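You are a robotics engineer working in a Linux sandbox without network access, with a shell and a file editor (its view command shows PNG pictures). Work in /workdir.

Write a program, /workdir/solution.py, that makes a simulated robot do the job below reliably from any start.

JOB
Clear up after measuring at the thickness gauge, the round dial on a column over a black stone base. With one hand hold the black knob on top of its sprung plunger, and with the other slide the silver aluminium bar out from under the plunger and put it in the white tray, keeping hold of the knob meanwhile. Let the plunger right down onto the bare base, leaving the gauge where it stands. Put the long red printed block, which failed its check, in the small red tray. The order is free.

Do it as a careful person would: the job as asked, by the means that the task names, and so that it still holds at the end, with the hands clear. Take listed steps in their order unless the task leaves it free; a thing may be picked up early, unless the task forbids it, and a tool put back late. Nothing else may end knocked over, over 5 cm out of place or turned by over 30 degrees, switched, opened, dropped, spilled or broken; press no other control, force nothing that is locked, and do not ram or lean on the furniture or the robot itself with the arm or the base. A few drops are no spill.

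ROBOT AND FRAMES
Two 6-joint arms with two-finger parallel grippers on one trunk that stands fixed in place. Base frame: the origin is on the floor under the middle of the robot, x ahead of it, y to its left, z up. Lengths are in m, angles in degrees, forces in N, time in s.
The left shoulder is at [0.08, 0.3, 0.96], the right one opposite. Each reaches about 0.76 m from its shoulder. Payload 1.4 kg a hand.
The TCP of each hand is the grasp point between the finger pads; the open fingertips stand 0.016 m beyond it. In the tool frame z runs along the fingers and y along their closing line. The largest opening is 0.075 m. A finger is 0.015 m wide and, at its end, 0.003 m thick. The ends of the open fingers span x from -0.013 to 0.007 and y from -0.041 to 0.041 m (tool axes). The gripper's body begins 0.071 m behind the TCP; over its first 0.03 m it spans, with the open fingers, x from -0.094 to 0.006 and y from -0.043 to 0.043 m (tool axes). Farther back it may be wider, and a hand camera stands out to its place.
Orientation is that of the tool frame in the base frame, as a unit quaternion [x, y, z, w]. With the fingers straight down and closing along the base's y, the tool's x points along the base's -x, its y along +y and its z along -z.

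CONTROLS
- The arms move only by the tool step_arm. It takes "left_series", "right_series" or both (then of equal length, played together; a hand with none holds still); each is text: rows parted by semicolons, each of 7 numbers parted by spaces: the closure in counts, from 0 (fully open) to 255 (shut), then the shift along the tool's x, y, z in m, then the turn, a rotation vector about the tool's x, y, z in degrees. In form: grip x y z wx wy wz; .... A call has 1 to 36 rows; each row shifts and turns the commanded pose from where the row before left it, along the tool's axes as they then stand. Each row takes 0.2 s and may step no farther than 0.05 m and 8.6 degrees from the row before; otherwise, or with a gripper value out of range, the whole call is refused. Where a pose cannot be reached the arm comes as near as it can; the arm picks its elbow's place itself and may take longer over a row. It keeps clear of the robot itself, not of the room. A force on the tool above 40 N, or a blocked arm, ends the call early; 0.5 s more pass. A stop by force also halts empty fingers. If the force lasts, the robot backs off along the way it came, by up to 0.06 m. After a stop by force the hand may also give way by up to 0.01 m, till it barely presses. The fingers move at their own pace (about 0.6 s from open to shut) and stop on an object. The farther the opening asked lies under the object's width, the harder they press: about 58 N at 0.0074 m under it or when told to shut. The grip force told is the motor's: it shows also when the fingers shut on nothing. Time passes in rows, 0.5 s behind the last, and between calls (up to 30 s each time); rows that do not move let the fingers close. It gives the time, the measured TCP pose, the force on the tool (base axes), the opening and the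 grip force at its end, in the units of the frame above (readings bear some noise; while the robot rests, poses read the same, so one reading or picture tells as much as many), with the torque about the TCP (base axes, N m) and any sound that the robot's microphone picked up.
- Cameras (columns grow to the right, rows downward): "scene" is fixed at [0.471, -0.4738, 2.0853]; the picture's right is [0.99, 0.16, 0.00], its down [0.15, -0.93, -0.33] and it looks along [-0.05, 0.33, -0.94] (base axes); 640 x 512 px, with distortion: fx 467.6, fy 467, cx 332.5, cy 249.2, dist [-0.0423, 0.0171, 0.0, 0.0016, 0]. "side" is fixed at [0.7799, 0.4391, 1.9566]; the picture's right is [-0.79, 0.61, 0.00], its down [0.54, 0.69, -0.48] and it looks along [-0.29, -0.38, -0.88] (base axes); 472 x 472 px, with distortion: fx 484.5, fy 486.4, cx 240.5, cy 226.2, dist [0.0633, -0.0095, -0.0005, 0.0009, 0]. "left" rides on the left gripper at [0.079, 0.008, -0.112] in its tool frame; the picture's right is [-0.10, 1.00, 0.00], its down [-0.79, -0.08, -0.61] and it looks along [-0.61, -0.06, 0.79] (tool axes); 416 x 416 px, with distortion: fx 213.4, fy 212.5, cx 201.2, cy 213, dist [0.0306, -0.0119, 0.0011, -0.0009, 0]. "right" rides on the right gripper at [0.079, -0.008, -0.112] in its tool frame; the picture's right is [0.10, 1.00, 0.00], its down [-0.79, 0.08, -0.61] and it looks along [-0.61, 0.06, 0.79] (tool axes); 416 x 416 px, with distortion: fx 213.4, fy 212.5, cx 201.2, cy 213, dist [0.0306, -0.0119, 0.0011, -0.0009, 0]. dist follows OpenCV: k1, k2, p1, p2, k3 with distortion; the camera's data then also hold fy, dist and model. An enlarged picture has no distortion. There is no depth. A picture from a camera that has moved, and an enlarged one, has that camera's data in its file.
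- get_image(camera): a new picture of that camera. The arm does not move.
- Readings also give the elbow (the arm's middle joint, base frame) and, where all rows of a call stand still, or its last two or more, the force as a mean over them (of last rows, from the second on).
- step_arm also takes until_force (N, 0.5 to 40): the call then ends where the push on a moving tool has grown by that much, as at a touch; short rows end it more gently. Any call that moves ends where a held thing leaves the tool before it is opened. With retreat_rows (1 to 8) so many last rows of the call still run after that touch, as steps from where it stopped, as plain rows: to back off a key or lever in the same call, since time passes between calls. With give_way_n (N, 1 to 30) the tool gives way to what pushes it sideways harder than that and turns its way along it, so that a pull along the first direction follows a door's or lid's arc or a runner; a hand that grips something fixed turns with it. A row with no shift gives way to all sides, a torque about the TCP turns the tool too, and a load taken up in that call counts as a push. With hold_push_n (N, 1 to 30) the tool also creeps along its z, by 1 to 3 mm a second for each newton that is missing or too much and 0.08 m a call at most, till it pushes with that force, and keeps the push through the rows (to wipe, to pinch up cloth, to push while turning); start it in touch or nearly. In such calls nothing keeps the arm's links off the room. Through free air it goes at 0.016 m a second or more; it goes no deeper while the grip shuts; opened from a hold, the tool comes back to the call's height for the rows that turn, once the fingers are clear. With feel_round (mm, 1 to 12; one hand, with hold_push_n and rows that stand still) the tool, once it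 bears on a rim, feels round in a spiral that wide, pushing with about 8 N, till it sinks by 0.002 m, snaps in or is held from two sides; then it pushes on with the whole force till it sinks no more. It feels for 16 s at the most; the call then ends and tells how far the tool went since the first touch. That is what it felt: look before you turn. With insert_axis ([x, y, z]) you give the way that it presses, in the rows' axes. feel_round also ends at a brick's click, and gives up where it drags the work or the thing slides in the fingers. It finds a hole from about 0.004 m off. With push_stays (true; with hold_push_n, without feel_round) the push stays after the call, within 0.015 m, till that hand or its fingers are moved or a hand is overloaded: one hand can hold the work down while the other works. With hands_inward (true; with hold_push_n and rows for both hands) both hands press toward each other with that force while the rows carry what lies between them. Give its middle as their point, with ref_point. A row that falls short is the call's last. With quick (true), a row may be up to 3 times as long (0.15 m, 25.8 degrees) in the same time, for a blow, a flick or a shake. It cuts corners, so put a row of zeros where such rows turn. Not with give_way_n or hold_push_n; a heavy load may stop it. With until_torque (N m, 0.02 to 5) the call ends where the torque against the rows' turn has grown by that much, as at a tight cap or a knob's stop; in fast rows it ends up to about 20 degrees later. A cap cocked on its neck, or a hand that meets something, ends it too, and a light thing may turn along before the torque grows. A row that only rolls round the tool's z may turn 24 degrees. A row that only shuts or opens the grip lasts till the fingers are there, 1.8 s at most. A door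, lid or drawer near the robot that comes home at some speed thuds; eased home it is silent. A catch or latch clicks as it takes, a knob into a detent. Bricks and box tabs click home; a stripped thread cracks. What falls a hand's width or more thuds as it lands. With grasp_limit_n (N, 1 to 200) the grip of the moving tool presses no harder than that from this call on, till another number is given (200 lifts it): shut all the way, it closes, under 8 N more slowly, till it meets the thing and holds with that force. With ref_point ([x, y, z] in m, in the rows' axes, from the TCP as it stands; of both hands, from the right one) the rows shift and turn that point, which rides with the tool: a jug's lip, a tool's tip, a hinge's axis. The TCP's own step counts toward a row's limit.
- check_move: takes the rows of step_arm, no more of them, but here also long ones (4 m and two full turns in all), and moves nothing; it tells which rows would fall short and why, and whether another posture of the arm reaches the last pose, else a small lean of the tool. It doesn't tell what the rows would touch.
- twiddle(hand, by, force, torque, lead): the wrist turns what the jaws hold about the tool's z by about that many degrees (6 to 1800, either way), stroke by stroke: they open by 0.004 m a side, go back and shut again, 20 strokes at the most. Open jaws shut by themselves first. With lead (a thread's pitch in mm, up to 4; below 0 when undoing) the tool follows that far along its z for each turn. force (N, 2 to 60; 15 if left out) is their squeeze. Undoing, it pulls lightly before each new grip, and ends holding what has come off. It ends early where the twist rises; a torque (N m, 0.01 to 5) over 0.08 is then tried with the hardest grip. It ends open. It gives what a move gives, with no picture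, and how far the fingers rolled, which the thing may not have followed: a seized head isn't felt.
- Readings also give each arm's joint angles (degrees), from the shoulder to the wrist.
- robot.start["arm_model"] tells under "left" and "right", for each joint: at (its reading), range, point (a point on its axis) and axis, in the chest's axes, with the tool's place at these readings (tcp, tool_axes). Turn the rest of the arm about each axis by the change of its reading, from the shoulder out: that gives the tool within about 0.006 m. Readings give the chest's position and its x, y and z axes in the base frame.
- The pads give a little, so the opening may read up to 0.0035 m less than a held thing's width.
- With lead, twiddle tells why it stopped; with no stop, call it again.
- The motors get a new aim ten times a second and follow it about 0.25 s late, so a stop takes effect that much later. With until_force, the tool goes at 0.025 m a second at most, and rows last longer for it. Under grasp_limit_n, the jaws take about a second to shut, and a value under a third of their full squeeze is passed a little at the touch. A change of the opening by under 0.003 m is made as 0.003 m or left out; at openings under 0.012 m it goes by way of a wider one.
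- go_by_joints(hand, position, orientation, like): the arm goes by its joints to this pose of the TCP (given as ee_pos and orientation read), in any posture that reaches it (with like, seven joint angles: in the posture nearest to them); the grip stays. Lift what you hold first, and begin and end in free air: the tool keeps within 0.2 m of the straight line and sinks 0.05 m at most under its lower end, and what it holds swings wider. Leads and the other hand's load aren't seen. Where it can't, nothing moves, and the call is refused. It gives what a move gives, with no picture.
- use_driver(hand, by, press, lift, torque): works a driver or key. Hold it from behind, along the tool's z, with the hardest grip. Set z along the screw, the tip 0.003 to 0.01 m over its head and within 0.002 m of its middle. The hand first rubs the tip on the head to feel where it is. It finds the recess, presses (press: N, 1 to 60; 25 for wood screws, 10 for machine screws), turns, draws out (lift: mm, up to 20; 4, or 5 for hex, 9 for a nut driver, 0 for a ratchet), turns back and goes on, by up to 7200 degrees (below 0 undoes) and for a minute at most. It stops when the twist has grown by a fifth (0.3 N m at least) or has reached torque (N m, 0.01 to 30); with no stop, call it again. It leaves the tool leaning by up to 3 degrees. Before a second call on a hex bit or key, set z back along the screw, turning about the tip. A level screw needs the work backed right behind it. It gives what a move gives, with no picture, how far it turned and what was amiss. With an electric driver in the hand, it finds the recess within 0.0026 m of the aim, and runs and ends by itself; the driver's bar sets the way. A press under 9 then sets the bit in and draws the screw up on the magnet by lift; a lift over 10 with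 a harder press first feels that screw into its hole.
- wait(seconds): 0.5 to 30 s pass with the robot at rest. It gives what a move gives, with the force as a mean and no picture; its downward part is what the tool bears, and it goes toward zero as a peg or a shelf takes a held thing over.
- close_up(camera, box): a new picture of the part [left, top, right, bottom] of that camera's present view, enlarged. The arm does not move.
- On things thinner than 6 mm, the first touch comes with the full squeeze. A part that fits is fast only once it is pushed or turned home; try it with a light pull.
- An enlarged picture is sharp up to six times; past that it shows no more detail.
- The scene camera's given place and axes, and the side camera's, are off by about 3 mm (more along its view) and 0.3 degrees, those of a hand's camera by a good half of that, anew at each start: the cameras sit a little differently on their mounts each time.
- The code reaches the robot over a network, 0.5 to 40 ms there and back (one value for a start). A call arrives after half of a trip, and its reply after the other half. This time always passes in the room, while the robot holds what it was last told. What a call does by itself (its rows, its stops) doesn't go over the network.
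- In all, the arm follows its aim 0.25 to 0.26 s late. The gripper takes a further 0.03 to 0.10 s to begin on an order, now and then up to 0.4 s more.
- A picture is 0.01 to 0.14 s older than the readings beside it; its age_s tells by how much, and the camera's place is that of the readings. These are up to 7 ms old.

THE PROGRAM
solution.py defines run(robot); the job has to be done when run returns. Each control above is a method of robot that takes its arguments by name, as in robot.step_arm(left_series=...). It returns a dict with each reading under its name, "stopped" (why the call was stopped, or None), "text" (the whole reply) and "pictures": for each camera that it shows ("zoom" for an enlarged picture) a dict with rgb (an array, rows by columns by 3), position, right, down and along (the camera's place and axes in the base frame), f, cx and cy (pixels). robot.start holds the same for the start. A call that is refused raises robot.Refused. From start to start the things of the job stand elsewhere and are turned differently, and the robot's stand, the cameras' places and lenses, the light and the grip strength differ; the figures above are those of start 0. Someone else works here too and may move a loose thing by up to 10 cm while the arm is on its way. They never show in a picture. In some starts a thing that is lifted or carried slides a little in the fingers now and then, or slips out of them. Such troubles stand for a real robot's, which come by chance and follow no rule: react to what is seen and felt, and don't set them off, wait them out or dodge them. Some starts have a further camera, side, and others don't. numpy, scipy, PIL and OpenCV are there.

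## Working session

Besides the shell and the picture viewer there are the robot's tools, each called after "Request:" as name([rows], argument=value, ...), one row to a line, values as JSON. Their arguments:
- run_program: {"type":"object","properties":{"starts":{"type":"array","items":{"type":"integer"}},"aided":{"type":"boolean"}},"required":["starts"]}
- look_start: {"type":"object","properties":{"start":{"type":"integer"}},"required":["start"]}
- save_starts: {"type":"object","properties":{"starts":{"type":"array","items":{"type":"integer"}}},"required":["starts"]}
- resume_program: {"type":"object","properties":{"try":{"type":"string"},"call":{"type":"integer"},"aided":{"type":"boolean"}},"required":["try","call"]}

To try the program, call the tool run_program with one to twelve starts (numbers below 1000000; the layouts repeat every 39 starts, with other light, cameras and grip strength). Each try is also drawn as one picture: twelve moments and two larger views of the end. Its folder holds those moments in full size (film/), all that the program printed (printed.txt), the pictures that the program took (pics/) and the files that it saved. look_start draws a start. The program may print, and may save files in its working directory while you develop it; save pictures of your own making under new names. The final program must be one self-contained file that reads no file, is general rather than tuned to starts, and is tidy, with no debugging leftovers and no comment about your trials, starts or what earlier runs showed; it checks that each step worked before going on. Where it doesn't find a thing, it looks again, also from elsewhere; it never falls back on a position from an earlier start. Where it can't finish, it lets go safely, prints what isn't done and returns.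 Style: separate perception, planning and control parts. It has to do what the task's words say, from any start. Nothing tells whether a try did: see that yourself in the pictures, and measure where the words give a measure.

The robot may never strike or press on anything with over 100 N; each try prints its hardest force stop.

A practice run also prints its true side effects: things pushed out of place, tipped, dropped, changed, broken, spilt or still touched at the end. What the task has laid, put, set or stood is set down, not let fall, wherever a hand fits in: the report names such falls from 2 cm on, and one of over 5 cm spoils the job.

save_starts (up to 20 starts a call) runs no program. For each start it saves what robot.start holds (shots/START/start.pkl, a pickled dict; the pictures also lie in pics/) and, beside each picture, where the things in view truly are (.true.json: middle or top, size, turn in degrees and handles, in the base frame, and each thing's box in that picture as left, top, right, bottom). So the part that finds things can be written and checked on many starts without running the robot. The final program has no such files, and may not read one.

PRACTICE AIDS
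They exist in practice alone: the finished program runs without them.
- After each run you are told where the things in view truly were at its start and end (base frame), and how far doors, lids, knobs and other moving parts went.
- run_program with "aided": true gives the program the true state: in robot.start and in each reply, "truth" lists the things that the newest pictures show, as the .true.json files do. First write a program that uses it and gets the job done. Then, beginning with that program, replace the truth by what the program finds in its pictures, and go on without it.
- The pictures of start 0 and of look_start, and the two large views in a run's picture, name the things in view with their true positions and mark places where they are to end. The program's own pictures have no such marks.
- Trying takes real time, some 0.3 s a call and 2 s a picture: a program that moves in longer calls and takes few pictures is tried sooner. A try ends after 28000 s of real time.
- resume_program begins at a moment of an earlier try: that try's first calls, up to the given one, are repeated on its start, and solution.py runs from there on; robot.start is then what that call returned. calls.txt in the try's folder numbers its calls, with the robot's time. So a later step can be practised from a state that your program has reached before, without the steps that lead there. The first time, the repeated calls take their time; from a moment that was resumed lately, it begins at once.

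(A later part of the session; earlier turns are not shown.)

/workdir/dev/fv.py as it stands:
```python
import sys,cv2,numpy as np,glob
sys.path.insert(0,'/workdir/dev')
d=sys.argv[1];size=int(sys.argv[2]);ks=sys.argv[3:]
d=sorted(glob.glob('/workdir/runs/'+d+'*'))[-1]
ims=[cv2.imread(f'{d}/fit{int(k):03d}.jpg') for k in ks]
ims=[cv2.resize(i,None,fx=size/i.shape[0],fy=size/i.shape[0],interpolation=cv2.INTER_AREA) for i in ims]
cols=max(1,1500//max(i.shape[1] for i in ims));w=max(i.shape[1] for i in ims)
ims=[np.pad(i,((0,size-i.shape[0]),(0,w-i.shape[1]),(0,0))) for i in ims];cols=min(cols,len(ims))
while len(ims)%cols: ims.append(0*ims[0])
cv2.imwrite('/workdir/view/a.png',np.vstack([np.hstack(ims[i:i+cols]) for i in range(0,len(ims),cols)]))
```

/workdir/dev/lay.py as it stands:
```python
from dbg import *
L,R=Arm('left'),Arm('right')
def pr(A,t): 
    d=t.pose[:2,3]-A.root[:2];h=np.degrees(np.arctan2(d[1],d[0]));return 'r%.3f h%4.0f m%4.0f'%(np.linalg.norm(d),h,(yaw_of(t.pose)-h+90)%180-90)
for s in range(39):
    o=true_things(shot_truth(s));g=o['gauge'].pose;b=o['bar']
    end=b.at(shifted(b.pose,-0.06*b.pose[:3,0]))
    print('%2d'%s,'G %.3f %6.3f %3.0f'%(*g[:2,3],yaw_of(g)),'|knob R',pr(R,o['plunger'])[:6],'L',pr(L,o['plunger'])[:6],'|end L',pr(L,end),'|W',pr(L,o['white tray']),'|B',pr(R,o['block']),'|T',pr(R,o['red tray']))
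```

```bash
cd /workdir/dev; export OMP_NUM_THREADS=1 OPENBLAS_NUM_THREADS=1; python lay.py; ls ../runs; cat ../runs/014_start199/log.txt | grep -vE "settle|creep" | cut -c1-130 | tail -60
```

```text
 0 G 0.530 -0.020   0 |knob R r0.519 L r0.542 |end L r0.508 h -29 m -61 |W r0.495 h   1 m  74 |B r0.434 h  -3 m  86 |T r0.559 h -20 m -49
 1 G 0.580  0.030   0 |knob R r0.588 L r0.557 |end L r0.531 h -22 m -68 |W r0.516 h  -1 m  18 |B r0.597 h  20 m -65 |T r0.667 h   2 m -69
 2 G 0.530 -0.020   0 |knob R r0.519 L r0.542 |end L r0.508 h -29 m -61 |W r0.543 h -11 m  -1 |B r0.567 h   3 m  -2 |T r0.564 h -11 m -53
 3 G 0.530 -0.020   0 |knob R r0.519 L r0.542 |end L r0.508 h -29 m -61 |W r0.494 h  -5 m  34 |B r0.617 h   5 m -88 |T r0.478 h  -9 m  13
 4 G 0.580 -0.320   0 |knob R r0.487 L r0.788 |end L r0.738 h -48 m -42 |W r0.783 h -35 m -78 |B r0.631 h -27 m   9 |T r0.696 h -36 m  36
 5 G 0.530  0.080   0 |knob R r0.579 L r0.489 |end L r0.467 h -19 m -71 |W r0.503 h   0 m  63 |B r0.507 h   3 m  87 |T r0.424 h  -3 m  -3
 6 G 0.530  0.080   0 |knob R r0.579 L r0.489 |end L r0.467 h -19 m -71 |W r0.502 h  -3 m  81 |B r0.500 h  26 m  22 |T r0.548 h -10 m  61
 7 G 0.530 -0.370   0 |knob R r0.443 L r0.800 |end L r0.745 h -54 m -36 |W r0.790 h -41 m -52 |B r0.673 h -26 m -28 |T r0.681 h -38 m  54
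 8 G 0.530  0.030   0 |knob R r0.548 L r0.514 |end L r0.485 h -24 m -66 |W r0.531 h  -8 m  37 |B r0.489 h  16 m  -0 |T r0.532 h  -9 m -60
 9 G 0.530  0.030   0 |knob R r0.548 L r0.514 |end L r0.485 h -24 m -66 |W r0.540 h  -6 m  67 |B r0.538 h  10 m  60 |T r0.510 h -19 m  36
10 G 0.537 -0.354 -45 |knob R r0.455 L r0.777 |end L r0.774 h -49 m -86 |W r0.897 h -37 m  22 |B r0.364 h -39 m  55 |T r0.512 h -50 m  34
11 G 0.530  0.030   0 |knob R r0.548 L r0.514 |end L r0.485 h -24 m -66 |W r0.576 h  -9 m  66 |B r0.586 h  21 m -64 |T r0.518 h -11 m -67
12 G 0.530  0.030   0 |knob R r0.548 L r0.514 |end L r0.485 h -24 m -66 |W r0.579 h   5 m   7 |B r0.493 h  10 m  80 |T r0.485 h  -7 m   1
13 G 0.679 -0.424 -45 |knob R r0.604 L r0.920 |end L r0.922 h -45 m -90 |W r0.941 h -35 m  16 |B r0.519 h -48 m  -1 |T r0.665 h -48 m   1
14 G 0.530 -0.020   0 |knob R r0.519 L r0.542 |end L r0.508 h -29 m -61 |W r0.465 h   2 m  13 |B r0.526 h  10 m  -2 |T r0.528 h -19 m   6
15 G 0.530  0.080   0 |knob R r0.579 L r0.489 |end L r0.467 h -19 m -71 |W r0.473 h  10 m -32 |B r0.620 h  20 m -80 |T r0.487 h  -3 m -72
16 G 0.580  0.080   0 |knob R r0.618 L r0.534 |end L r0.514 h -17 m -73 |W r0.506 h  12 m   5 |B r0.528 h  12 m  37 |T r0.645 h   9 m  68
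17 G 0.630 -0.370   0 |knob R r0.542 L r0.859 |end L r0.809 h -48 m -42 |W r0.704 h -32 m  41 |B r0.739 h -29 m -38 |T r0.690 h -40 m -23
18 G 0.530  0.030   0 |knob R r0.548 L r0.514 |end L r0.485 h -24 m -66 |W r0.631 h -10 m -82 |B r0.520 h  16 m -58 |T r0.551 h   4 m -61
19 G 0.530 -0.020   0 |knob R r0.519 L r0.542 |end L r0.508 h -29 m -61 |W r0.526 h  -7 m  13 |B r0.588 h  -5 m  79 |T r0.550 h   6 m   9
20 G 0.530  0.030   0 |knob R r0.548 L r0.514 |end L r0.485 h -24 m -66 |W r0.506 h  10 m  69 |B r0.481 h   7 m  51 |T r0.473 h  -6 m  62
21 G 0.530  0.030   0 |knob R r0.548 L r0.514 |end L r0.485 h -24 m -66 |W r0.506 h  12 m  -5 |B r0.637 h  14 m  -3 |T r0.610 h  -2 m -18
22 G 0.580  0.030   0 |knob R r0.588 L r0.557 |end L r0.531 h -22 m -68 |W r0.620 h   7 m  21 |B r0.521 h  15 m   8 |T r0.594 h -11 m -43
23 G 0.580  0.030   0 |knob R r0.588 L r0.557 |end L r0.531 h -22 m -68 |W r0.585 h   7 m  87 |B r0.595 h   8 m  16 |T r0.645 h  -7 m  -5
24 G 0.580  0.030   0 |knob R r0.588 L r0.557 |end L r0.531 h -22 m -68 |W r0.564 h  -8 m  61 |B r0.561 h  15 m -11 |T r0.613 h -12 m -23
25 G 0.530  0.030   0 |knob R r0.548 L r0.514 |end L r0.485 h -24 m -66 |W r0.484 h   5 m  29 |B r0.448 h  17 m  50 |T r0.582 h   4 m -11
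26 G 0.530 -0.020   0 |knob R r0.519 L r0.542 |end L r0.508 h -29 m -61 |W r0.459 h  -2 m  64 |B r0.527 h   9 m -68 |T r0.569 h -10 m  -6
27 G 0.580  0.030   0 |knob R r0.588 L r0.557 |end L r0.531 h -22 m -68 |W r0.556 h  -1 m  41 |B r0.536 h   8 m   5 |T r0.626 h -12 m -44
28 G 0.530 -0.020   0 |knob R r0.519 L r0.542 |end L r0.508 h -29 m -61 |W r0.519 h   1 m  -9 |B r0.495 h   9 m -85 |T r0.564 h -12 m -84
29 G 0.530  0.080   0 |knob R r0.579 L r0.489 |end L r0.467 h -19 m -71 |W r0.601 h  -5 m  34 |B r0.534 h  17 m -29 |T r0.549 h  -5 m  -3
30 G 0.608 -0.283 -45 |knob R r0.526 L r0.767 |end L r0.774 h -42 m  87 |W r0.819 h -29 m  22 |B r0.518 h -25 m  68 |T r0.410 h -52 m  43
31 G 0.530  0.030   0 |knob R r0.548 L r0.514 |end L r0.485 h -24 m -66 |W r0.484 h   0 m  15 |B r0.424 h  -3 m -73 |T r0.546 h  -1 m  13
32 G 0.580 -0.320   0 |knob R r0.487 L r0.788 |end L r0.738 h -48 m -42 |W r0.647 h -32 m  53 |B r0.538 h -23 m -30 |T r0.718 h -35 m  59
33 G 0.530  0.030   0 |knob R r0.548 L r0.514 |end L r0.485 h -24 m -66 |W r0.566 h  -4 m -25 |B r0.465 h   2 m -59 |T r0.543 h -13 m -53
34 G 0.530 -0.020   0 |knob R r0.519 L r0.542 |end L r0.508 h -29 m -61 |W r0.561 h  -2 m -76 |B r0.564 h  12 m  62 |T r0.563 h  -8 m  68
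35 G 0.580  0.080   0 |knob R r0.618 L r0.534 |end L r0.514 h -17 m -73 |W r0.494 h  -8 m -75 |B r0.493 h  11 m -74 |T r0.563 h -12 m -77
36 G 0.580  0.080   0 |knob R r0.618 L r0.534 |end L r0.514 h -17 m -73 |W r0.629 h  11 m  -8 |B r0.679 h  10 m -40 |T r0.599 h  -1 m -64
37 G 0.530  0.030   0 |knob R r0.548 L r0.514 |end L r0.485 h -24 m -66 |W r0.489 h  11 m  10 |B r0.512 h  16 m -29 |T r0.478 h -19 m  33
38 G 0.580 -0.020   0 |knob R r0.562 L r0.583 |end L r0.552 h -27 m -63 |W r0.605 h  -1 m  12 |B r0.663 h   3 m  47 |T r0.637 h  -6 m -14
003_start4
004_start1
005_start0
005_start2
005_start36
005_start5
006_start8
007_start8
008_start0
008_start12
008_start3
008_start8
009_start8
010_start0
010_start12
010_start3
010_start8
011_start118
011_start122
011_start126
011_start136
011_start144
011_start149
011_start153
011_start155
012_start155
013_start118
013_start149
013_start155
013_start201
013_start204
013_start206
013_start209
013_start210
013_start211
013_start213
014_start155
014_start199
014_start202
014_start227
 132.4 recover l 
 132.4 recover r 
 132.4 locate l white tray
 132.4   examine#36 scene white tray 0.79 [ 0.698 -0.145  0.88 ] 67 [0.79]
 132.4 locate r gauge
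 132.4   examine#37 scene gauge 0.74 [ 0.578 -0.314  0.975] 0 [0.74 0.64 0.74]
 132.4    plan end_grasp w20 o62 hp[-147.   18.] x48 c9.2
 132.4    plan end_grasp w20 o40 hp[180.  34.] x48 c1.8
 132.4    plan end_grasp w20 o62 hp[-147.   18.] x48 c9.2
 132.4    plan end_grasp w20 o40 hp[180.  34.] x48 c1.8
 132.4 slide_tray r white tray
 167.6 view r white tray
 167.6 SETBACK the right arm has no free way
 167.6 recover l 
 167.6 recover r 
 167.6 locate l white tray
 167.6   examine#38 scene white tray 0.79 [ 0.698 -0.145  0.88 ] 67 [0.79]
 167.6 locate r gauge
 167.6   examine#39 scene gauge 0.74 [ 0.578 -0.314  0.975] 0 [0.74 0.63 0.74]
 167.6    plan end_grasp w20 o62 hp[-147.   18.] x48 c9.2
 167.6    plan end_grasp w20 o40 hp[180.  34.] x48 c1.8
 167.6    plan end_grasp w20 o62 hp[-147.   18.] x48 c9.2
 167.6    plan end_grasp w20 o40 hp[180.  34.] x48 c1.8
 167.6 slide_tray r white tray
 202.8 view r white tray
 202.8 SETBACK the right arm has no free way
 202.8 recover l 
 202.8 recover r 
 202.8 locate l white tray
 202.8   examine#40 scene white tray 0.79 [ 0.698 -0.145  0.88 ] 67 [0.79]
 202.8 locate r gauge
 202.8   examine#41 scene gauge 0.74 [ 0.578 -0.314  0.975] 0 [0.74 0.63 0.73]
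 202.8    plan end_grasp w20 o62 hp[-147.   18.] x48 c9.2
 202.8    plan end_grasp w20 o40 hp[180.  34.] x48 c1.8
 202.8    plan end_grasp w20 o62 hp[-147.   18.] x48 c9.2
 202.8    plan end_grasp w20 o40 hp[180.  34.] x48 c1.8
 202.8 slide_tray r white tray
 238.5 view r white tray
 238.5 SETBACK the right arm has no free way
 238.5 recover l 
 238.5 recover r 
 238.5 locate l white tray
 238.5   examine#42 scene white tray 0.79 [ 0.698 -0.145  0.88 ] 67 [0.79]
 238.5 locate r gauge
 238.5   examine#43 scene gauge 0.74 [ 0.578 -0.314  0.975] 0 [0.74 0.64 0.74]
 238.5    plan end_grasp w20 o62 hp[-147.   18.] x48 c9.2
 238.5    plan end_grasp w20 o40 hp[180.  34.] x48 c1.8
 238.5    plan end_grasp w20 o62 hp[-147.   18.] x48 c9.2
 238.5    plan end_grasp w20 o40 hp[180.  34.] x48 c1.8
 238.5 slide_tray r white tray
 274.1 view r white tray
 274.1 SETBACK the right arm has no free way
 274.1 recover l 
 274.1 recover r 
Not done: putting the bar in the white tray, because the right arm has no free way.
 274.1 stand_down l 
 274.1 stand_down r 
 274.1 park l 
 278.8 park r 
real 952 s, cpu 359
```

```bash
cd /workdir/dev; export OMP_NUM_THREADS=1 OPENBLAS_NUM_THREADS=1; awk '$1+0>=55 && $1+0<=200' ../runs/014_start227/log.txt | grep -vE "settle|creep" | cut -c1-130 | head -70; python fv.py 014_start227 400 21 22 23 24 25 26 27 28
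```

```text
  59.0 put r block,red tray
  59.0 locate r red tray
  59.0   examine#13 scene red tray 0.70 [ 0.626 -0.691  0.873] 2 [0.7]
  59.0 locate r block
  59.0   examine#15 scene block 0.77 [ 0.554 -0.51   0.872] -53 [0.47]
  59.0 pick r block,red tray
  59.0    plan choose_grasp w40 o66 hp[ 0. 34.] x0
  61.5 view r block
  65.4   look#16 r block 1 [0.86] [255] corr [1.2 5.5 4. ] [1.4 1.  1.2] own [-0.  -0.3 -0.2]
  65.4   examine#17 scene red tray 0.69 [ 0.626 -0.691  0.873] 2 [0.69]
  65.4    plan choose_grasp w40 o66 hp[ 0. 34.] x0
  65.4 reach_down r block
  69.4   look#18 r block 1 [0.81] [249] corr [ 0.2 -1.4 -1.6] [ 0.2  0.3 -0.1] own [-0.2  0.3  0. ]
  69.4 align r block
  71.5   look#19 r block 1 [0.87] [262] corr [-0.4 -0.9 -0.3] [-0.1 -0.  -0.2] own [0.1 0.2 0. ]
  72.7   look#20 r block 1 [0.83] [271] corr [-0.4 -0.7 -0.1] [ 0.   0.1 -0.1] own [0.1 0.3 0.1]
  72.7 descend r 
  77.5 take r block
  79.4    grip r (40,) 39.3 36.2
  79.4 depart r 
  81.3 lay r red tray
  85.4    load 0.93/82 [-0.2  0.1 -2. ] 0.4
  85.4   look#21 r red tray 1 [0.8] [198] corr [-0.1 -2.7 -2.7] [-0.3 -0.5 -0.5] own [-0.1  0.1  0.7]
  85.4 align r red tray
  87.6    load 0.92/108 [-0.4 -0.2 -0.1] 0.2
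  87.6   look#22 r red tray 1 [0.83] [242] corr [-0.2 -0.4  0. ] [-0.  -0.  -0.1] own [0. 0. 0.]
  88.8    load 0.93/113 [-0.3 -0.  -0.2] 0.1
  88.8   look#23 r red tray 1 [0.84] [252] corr [-0.7 -1.2 -0.4] [-0.1  0.1 -0.1] own [ 0.2  0.4 -0. ]
  88.8 descend r 
  93.9 let_go r 
  95.0 rise_from r red tray
  96.9 depart r 
  98.0 sees_inside r block,red tray
  98.0   look#24 r red tray,block 2 [0.8  0.82] [169 206] corr [1.6 0.8 0.1] [-0.  -0.1  0.2] own [-0.5 -1.8 -0.2  0.  -0.7  0.6 -
  98.0   inside#25 True 0.83/173 [ 0.608 -0.698  0.874]
  98.0 locate r red tray
  98.0 view r red tray
 102.4   look#26 r red tray 1 [0.76] [263] corr [-0.8  1.4  0.2] [-0.2  0.4  0.6] own [ 0.1 -0.2 -0.7]
 102.4 sees_inside r block,red tray
 102.4   look#27 r red tray,block 2 [0.84 0.6 ] [225 282] corr [-1.7  0.5  0.2] [ 0.  -0.2 -0. ] own [ 0.5  3.3  0.9  0.  -0.3  0.
 102.4   inside#28 True 0.73/326 [ 0.602 -0.677  0.883]
 102.4 pick r block,red tray
 102.4    plan choose_grasp w40 o52 hp[ 0. 34.] x0
 106.8 view r red tray,block
 109.2   look#29 r red tray,block 2 [0.8  0.68] [222 205] corr [ 1.   0.2 -1.7] [-0.1 -0.1  0.2] own [-1.6 -2.4 -0.3 -0.   0.3 -0.
 109.2   examine#30 scene red tray 0.78 [ 0.623 -0.691  0.873] 0 [0.78]
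 109.2    plan choose_grasp w40 o66 hp[ 0. 34.] x-19
 109.2 reach_down r red tray,block
 113.2   look#31 r red tray,block 2 [0.77 0.59] [172 230] corr [-1.1 -2.3  1.5] [-0.1 -0.2 -0. ] own [ 0.1 -0.6  0.1 -0.1  0.1  0.
 113.2 align r red tray,block
 115.4   look#32 r red tray,block 2 [0.8  0.62] [192 243] corr [ 0.1 -0.2  0.2] [ 0.3  0.1 -0.2] own [ 0.6 -0.3 -0.5  0.4  0.1  0.
 115.4 descend r 
 119.5 take r block
 121.0    grip r (40,) 55.0 33.0
 121.0 SETBACK the block is not squarely between the fingers
 121.0 recover l 
 121.0 recover r 
 124.6 put r block,red tray
 124.6 locate r red tray
 124.6   examine#33 scene red tray 0.80 [ 0.625 -0.692  0.873] 1 [0.8]
 124.6 view r red tray
 127.8   look#34 r red tray 1 [0.63] [233] corr [ 0.4  1.  -1. ] [1.2 0.2 0.1] own [-0.2  0.3 -0. ]
 127.8 sees_inside r block,red tray
 127.8   look#35 r red tray,block 2 [0.72 0.73] [188 315] corr [-0.4 -0.1  1. ] [-0.2  0.   0.3] own [ 2.6  3.9  0.4  0.3 -0.7  0.
 127.8   inside#36 True 0.73/318 [ 0.604 -0.678  0.882]
 127.8 pick r block,red tray
 127.8    plan choose_grasp w40 o75 hp[-20.  39.] x-19
 132.0 view r red tray,block
 133.8   look#37 r red tray,block 2 [0.86 0.61] [210 324] corr [-0.1  1.6 -0.7] [-0.4 -0.  -0.1] own [-0.5 -0.1 -0.2  0.   0.3 -0.
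 133.8   examine#38 side red tray 0.74 [ 0.622 -0.69   0.873] 1 [0.74]
```

View /workdir/view/a.png

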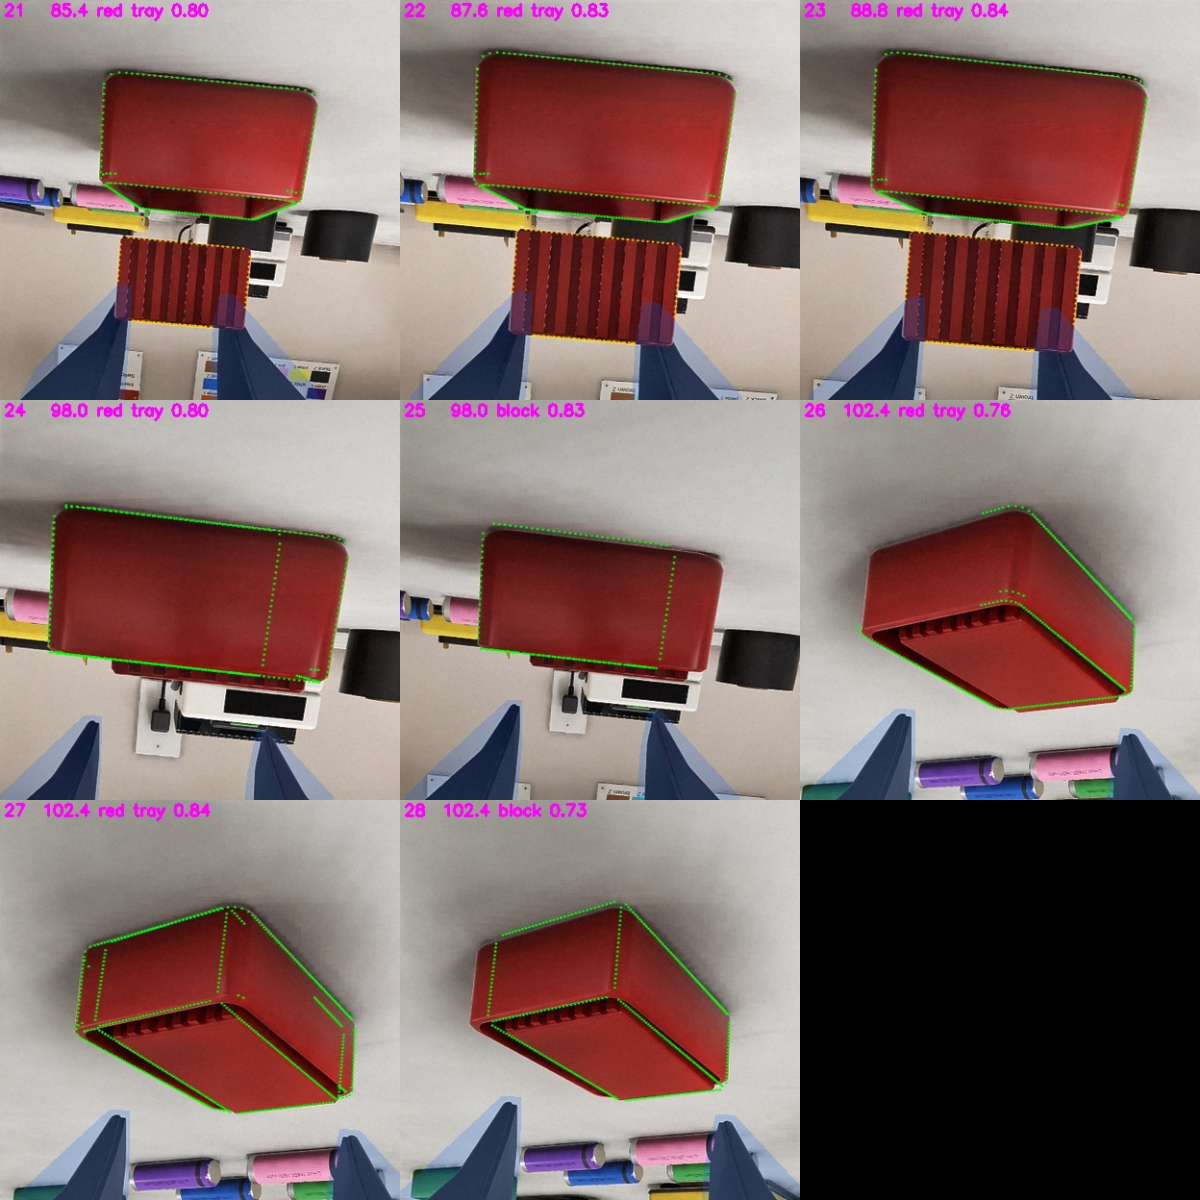

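```bash
cd /workdir/dev; cat src/20_picture.py
```

```text
# ======================================================================================
# Perception: pictures, and fitting the shapes to the edges in them
# ======================================================================================

FAINT = 0.012                      # slope of log brightness per pixel that half counts as an edge
BY_CHANCE = 0.45                   # share of a thing's edges that a wrong fit may find borne out


def sample(image, uv):
    """Bilinear values of an image at a two-dimensional array of pixel positions."""
    return cv2.remap(image, uv.astype(np.float32), None, cv2.INTER_LINEAR)


class Picture:
    """An undistorted picture with its camera."""

    def __init__(self, data):
        self.rgb = np.asarray(data["rgb"])
        self.eye = np.array(data["position"], float)
        self.axes = np.array([data["right"], data["down"], data["along"]], float)
        self.f = data["f"]
        self.centre = np.array([data["cx"], data["cy"]]) - 0.5
        self.size = np.array(self.rgb.shape[1::-1])
        self.covered = np.zeros(self.rgb.shape[:2], np.uint8)
        self._slopes, self._fields = None, {}

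    def move(self, T):
        self.eye, self.axes = apply(T, self.eye), self.axes @ T[:3, :3].T

    def depth(self, points):
        return (points - self.eye) @ self.axes[2]

    def project(self, points):
        own = (points - self.eye) @ self.axes.T
        return self.centre + self.f * own[..., :2] / np.maximum(own[..., 2:], 0.01)

    def on_level(self, uv, z):
        """The points at height z that show at these pixels."""
        uv = np.asarray(uv, float)
        rays = (uv - self.centre) / self.f @ self.axes[:2] + self.axes[2]
        return self.eye + rays * (z - self.eye[2]) / rays[..., 2:]

    def fill(self, mask, points, value=1):
        """Paints the convex hull of some points."""
        hull = cv2.convexHull(np.round(self.project(points)).astype(np.int32))
        cv2.fillConvexPoly(mask, hull, value)

    def shows(self, points, border=3):
        """Which points lie in the picture and are not covered by the robot."""
        uv = np.round(self.project(points)).astype(int)
        inside = (uv >= border).all(1) & (uv < self.size - border).all(1) & (self.depth(points) > 0.02)
        uv = np.clip(uv, 0, self.size - 1)
        return inside & (self.covered[uv[:, 1], uv[:, 0]] == 0)

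    @property
    def slopes(self):
        """Slopes of each colour's log brightness along the columns and along the rows."""
        if self._slopes is None:
            level = cv2.GaussianBlur(np.log(self.rgb.astype(np.float32) + 25), (0, 0), 0.8)
            self._slopes = [cv2.Sobel(level, -1, 1 - k, k, scale=0.125) for k in (0, 1)]
        return self._slopes

    def edge_field(self, blur):
        """Thinned edges as blurred vectors of doubled angle; plain texture averages out in it."""
        if not self._fields:
            gx, gy = self.slopes
            doubled = np.dstack([(gx * gx - gy * gy).mean(2), (2 * gx * gy).mean(2)])
            doubled = cv2.GaussianBlur(doubled, (0, 0), 0.7)
            power = np.linalg.norm(doubled, axis=2) + 1e-12
            angle = np.arctan2(doubled[..., 1], doubled[..., 0]) / 2
            grid = np.dstack(np.meshgrid(*map(np.arange, self.size)))
            across = np.dstack([np.cos(angle), np.sin(angle)])
            crest = (power >= sample(power, grid + across)) & (power >= sample(power, grid - across))
            self._fields[0] = doubled * (crest / (power + FAINT ** 2))[..., None]
        if blur not in self._fields:
            self._fields[blur] = cv2.GaussianBlur(self._fields[0], (0, 0), blur) * np.float32(2.5 * blur)
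        return self._fields[blur]

    def edges_across(self, uv, normals, reach):
        """Offsets and strengths (0 to 1) of the edges that cross short lines along the normals."""
        offsets = np.arange(-reach, reach + 0.1, 0.5)
        tangents = normals[:, ::-1] * (1, -1)
        line = uv[:, None] + offsets[:, None] * normals[:, None]
        gx, gy = (sum(sample(g, line + k * tangents[:, None]) for k in (-1.5, 0, 1.5)) / 3 for g in self.slopes)
        nx, ny = normals[:, 0, None, None], normals[:, 1, None, None]
        across = np.sqrt(((gx * nx + gy * ny) ** 2).mean(2))
        lengthwise = np.sqrt(((gx * ny - gy * nx) ** 2).mean(2))
        before, here, after = across[:, :-2], across[:, 1:-1], across[:, 2:]
        power = np.maximum(here - 1.5 * lengthwise[:, 1:-1], 0) ** 2
        strength = power / (power + FAINT ** 2) * ((here >= before) & (here > after))
        fine = 0.25 * (after - before) / np.maximum(2 * here - before - after, 1e-9)
        return offsets[1:-1] + np.clip(fine, -0.25, 0.25), strength


class Freedoms:
    """Ways in which some of the fitted things may move together. Each row of twists is a
    shift (m) and a rotation vector (degrees) about the pivot, as large as is to be expected."""

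    def __init__(self, members, pivot, twists):
        self.members, self.pivot, self.twists = list(members), np.asarray(pivot), np.atleast_2d(twists)

    def motion(self, amounts):
        twist = amounts @ self.twists
        rotation = turn(twist[3:], 1)
        return pose(rotation, self.pivot - rotation @ self.pivot + twist[:3])

    def velocities(self, points):
        return self.twists[:, :3] + np.cross(np.radians(self.twists[:, 3:]), (points - self.pivot)[:, None])


def sliding(members, pivot, spread, spread_yaw):
    """The freedoms of things that lie on a level surface."""
    return Freedoms(members, pivot, np.diag([spread, spread, 0, 0, 0, spread_yaw])[[0, 1, 5]])


def floating(members, pivot, spread, spread_turn):
    return Freedoms(members, pivot, np.diag([spread] * 3 + [spread_turn] * 3))


class Fit:
    """Moves things within their freedoms until their edges lie on those of a picture.
    Afterwards .things holds them as found, .seen how many points of each one's edges are in
    view, and .support which share of these the picture bears out."""

    def __init__(self, picture, things, freedoms, blockers=()):
        self.picture, self.start, self.freedoms, self.blockers = picture, things, freedoms, list(blockers)
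        ends = np.cumsum([0] + [len(group.twists) for group in freedoms])
        self.slices = [slice(a, b) for a, b in zip(ends, ends[1:])]
        self.amounts, self.certainty = np.zeros(ends[-1]), np.eye(ends[-1])
        self.things, self.score = things, 0.0
        self.support, self.seen = np.zeros(len(things)), np.zeros(len(things), int)

    def placed(self, amounts):
        poses = [thing.pose for thing in self.start]
        for group, part in zip(self.freedoms, self.slices):
            motion = group.motion(amounts[part])
            for k in group.members:
                poses[k] = motion @ poses[k]
        return [thing.at(T) for thing, T in zip(self.start, poses)]

    def linearised(self, amounts, spacing):
        """Visible edge points: pixel, normal, owner, and the pixel's change with each amount."""
        picture, things = self.picture, self.placed(amounts)
        parts = [thing.edges(picture.eye, spacing * max(picture.depth(thing.middle), 0.08) / picture.f)
                 for thing in things]
        points, directions = (np.vstack(column) for column in zip(*parts))
        owner = np.repeat(np.arange(len(things)), [len(part[0]) for part in parts])
        uv = picture.project(points)
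        tangents = (picture.project(points + 1e-4 * directions) - uv) * (picture.depth(points) / picture.f)[:, None]
        length = np.linalg.norm(tangents, axis=1)
        keep = picture.shows(points) & (np.diff(np.cumsum(np.minimum(length / 0.5e-4, 1)) // 1, prepend=0) > 0)
        for thing in things + self.blockers:
            keep[keep] = ~thing.hides(picture.eye, points[keep])
        points, uv, owner = points[keep], uv[keep], owner[keep]
        normals = (tangents[keep] / length[keep, None])[:, ::-1] * (1, -1)
        change = np.zeros((len(uv), 2, len(amounts)))
        for group, part in zip(self.freedoms, self.slices):
            own = np.isin(owner, group.members)
            nudged = picture.project(points[own, None] + 0.01 * group.velocities(points[own]))
            change[own, :, part] = (nudged - uv[own, None]).transpose(0, 2, 1) / 0.01
        return uv, normals, owner, change

    def guesses(self, count):
        """The best few amounts from a random search that narrows over ever sharper edges."""
        uv, normals, _, change = self.linearised(self.amounts, 7)
        if len(uv) < 10:
            return []
        random = np.random.default_rng(0)
        pick = random.permutation(len(uv))[:220]
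        uv, normals, change = uv[pick], normals[pick], change[pick]
        doubled = np.stack([normals[:, 0] ** 2 - normals[:, 1] ** 2, 2 * normals[:, 0] * normals[:, 1]], 1)
        across = np.einsum("ni,nik->nk", normals, change)
        stiffness, ways = np.linalg.eigh(across.T @ across / len(uv))
        pixels = np.sqrt(np.maximum(stiffness, 1e-9))
        flat = change.reshape(-1, len(self.amounts)).T.astype(np.float32)

        def rate(amounts, blur):
            at = uv.astype(np.float32) + (amounts.astype(np.float32) @ flat).reshape(len(amounts), -1, 2)
            value = np.einsum("mni,ni->m", sample(self.picture.edge_field(blur), at), doubled) / len(uv)
            return value - 0.004 * (amounts ** 2).sum(1)

        def best(amounts, blur, most):
            order = amounts[np.argsort(-rate(amounts, blur))[:1500]]
            kept = []
            while len(order) and len(kept) < most:
                kept.append(order[0])
                order = order[np.linalg.norm((order - order[0]) @ ways * pixels, axis=1) > blur]
            return np.array(kept)

        blurs = [blur for blur in (8, 5, 3, 2, 1.5) if blur <= max(pixels.max() / 2, 2)]
        kept = best(1.3 * random.standard_normal((8000, len(self.amounts))), blurs[0], 80)
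        for blur, most in zip(np.repeat(blurs, 2), itertools.chain((60, 40, 30), itertools.repeat(20))):
            steps = random.standard_normal((4000, len(self.amounts))) * np.minimum(0.6 * blur / pixels, 0.6)
            kept = best(np.vstack([kept, kept[np.arange(4000) % len(kept)] + steps @ ways.T]), blur, most)
        return kept[:count]

    def refined(self, amounts, widths):
        """A copy whose edges are drawn onto the picture's, counting those within a narrowing width."""
        result = Fit(self.picture, self.start, self.freedoms, self.blockers)
        for width in widths:
            uv, normals, owner, change = self.linearised(amounts, 4)
            if len(uv) < 10:
                return result
            offsets, strength = self.picture.edges_across(uv, normals, np.ceil(3 * width + 1))
            across = np.einsum("ni,nik->nk", normals, change)
            step = np.zeros(len(amounts))
            for _ in range(4):
                near = strength * np.exp(-0.5 * ((offsets - (across @ step)[:, None]) / width) ** 2)
                total = near.sum(1)
                aim = (near * offsets).sum(1) / (total + 1e-9)
                weighted = across.T * (total / (total + 0.25)) * 0.1 / width ** 2
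                certainty = weighted @ across + np.eye(len(step))
                step = np.linalg.solve(certainty, weighted @ aim - amounts)
            amounts = amounts + step
        found = near.max(1)
        result.amounts, result.certainty, result.things = amounts, certainty, self.placed(amounts)
        result.seen = np.bincount(owner, minlength=len(self.start))
        result.support = np.bincount(owner, found, len(self.start)) / np.maximum(result.seen, 1)
        result.score = found.sum() / (len(found) + 10) - 0.003 * amounts @ amounts
        return result

    def solved(self, tries=5):
        results = [self.refined(guess, (3, 2, 1.3)) for guess in [self.amounts, *self.guesses(tries)]]
        return self.refined(max(results, key=lambda result: result.score).amounts, (1.3, 1.0, 1.0))

    @property
    def evidence(self):
        """By how many edge points the first thing is borne out beyond what chance gives."""
        return (self.support[0] - BY_CHANCE) * self.seen[0]


def likeliest(picture, guesses, freedom, blockers):
    """The best of the fits of one thing that start from several guesses."""
    return max((Fit(picture, [guess], [freedom], blockers).solved(3) for guess in guesses),
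               key=lambda fit: fit.evidence)
```

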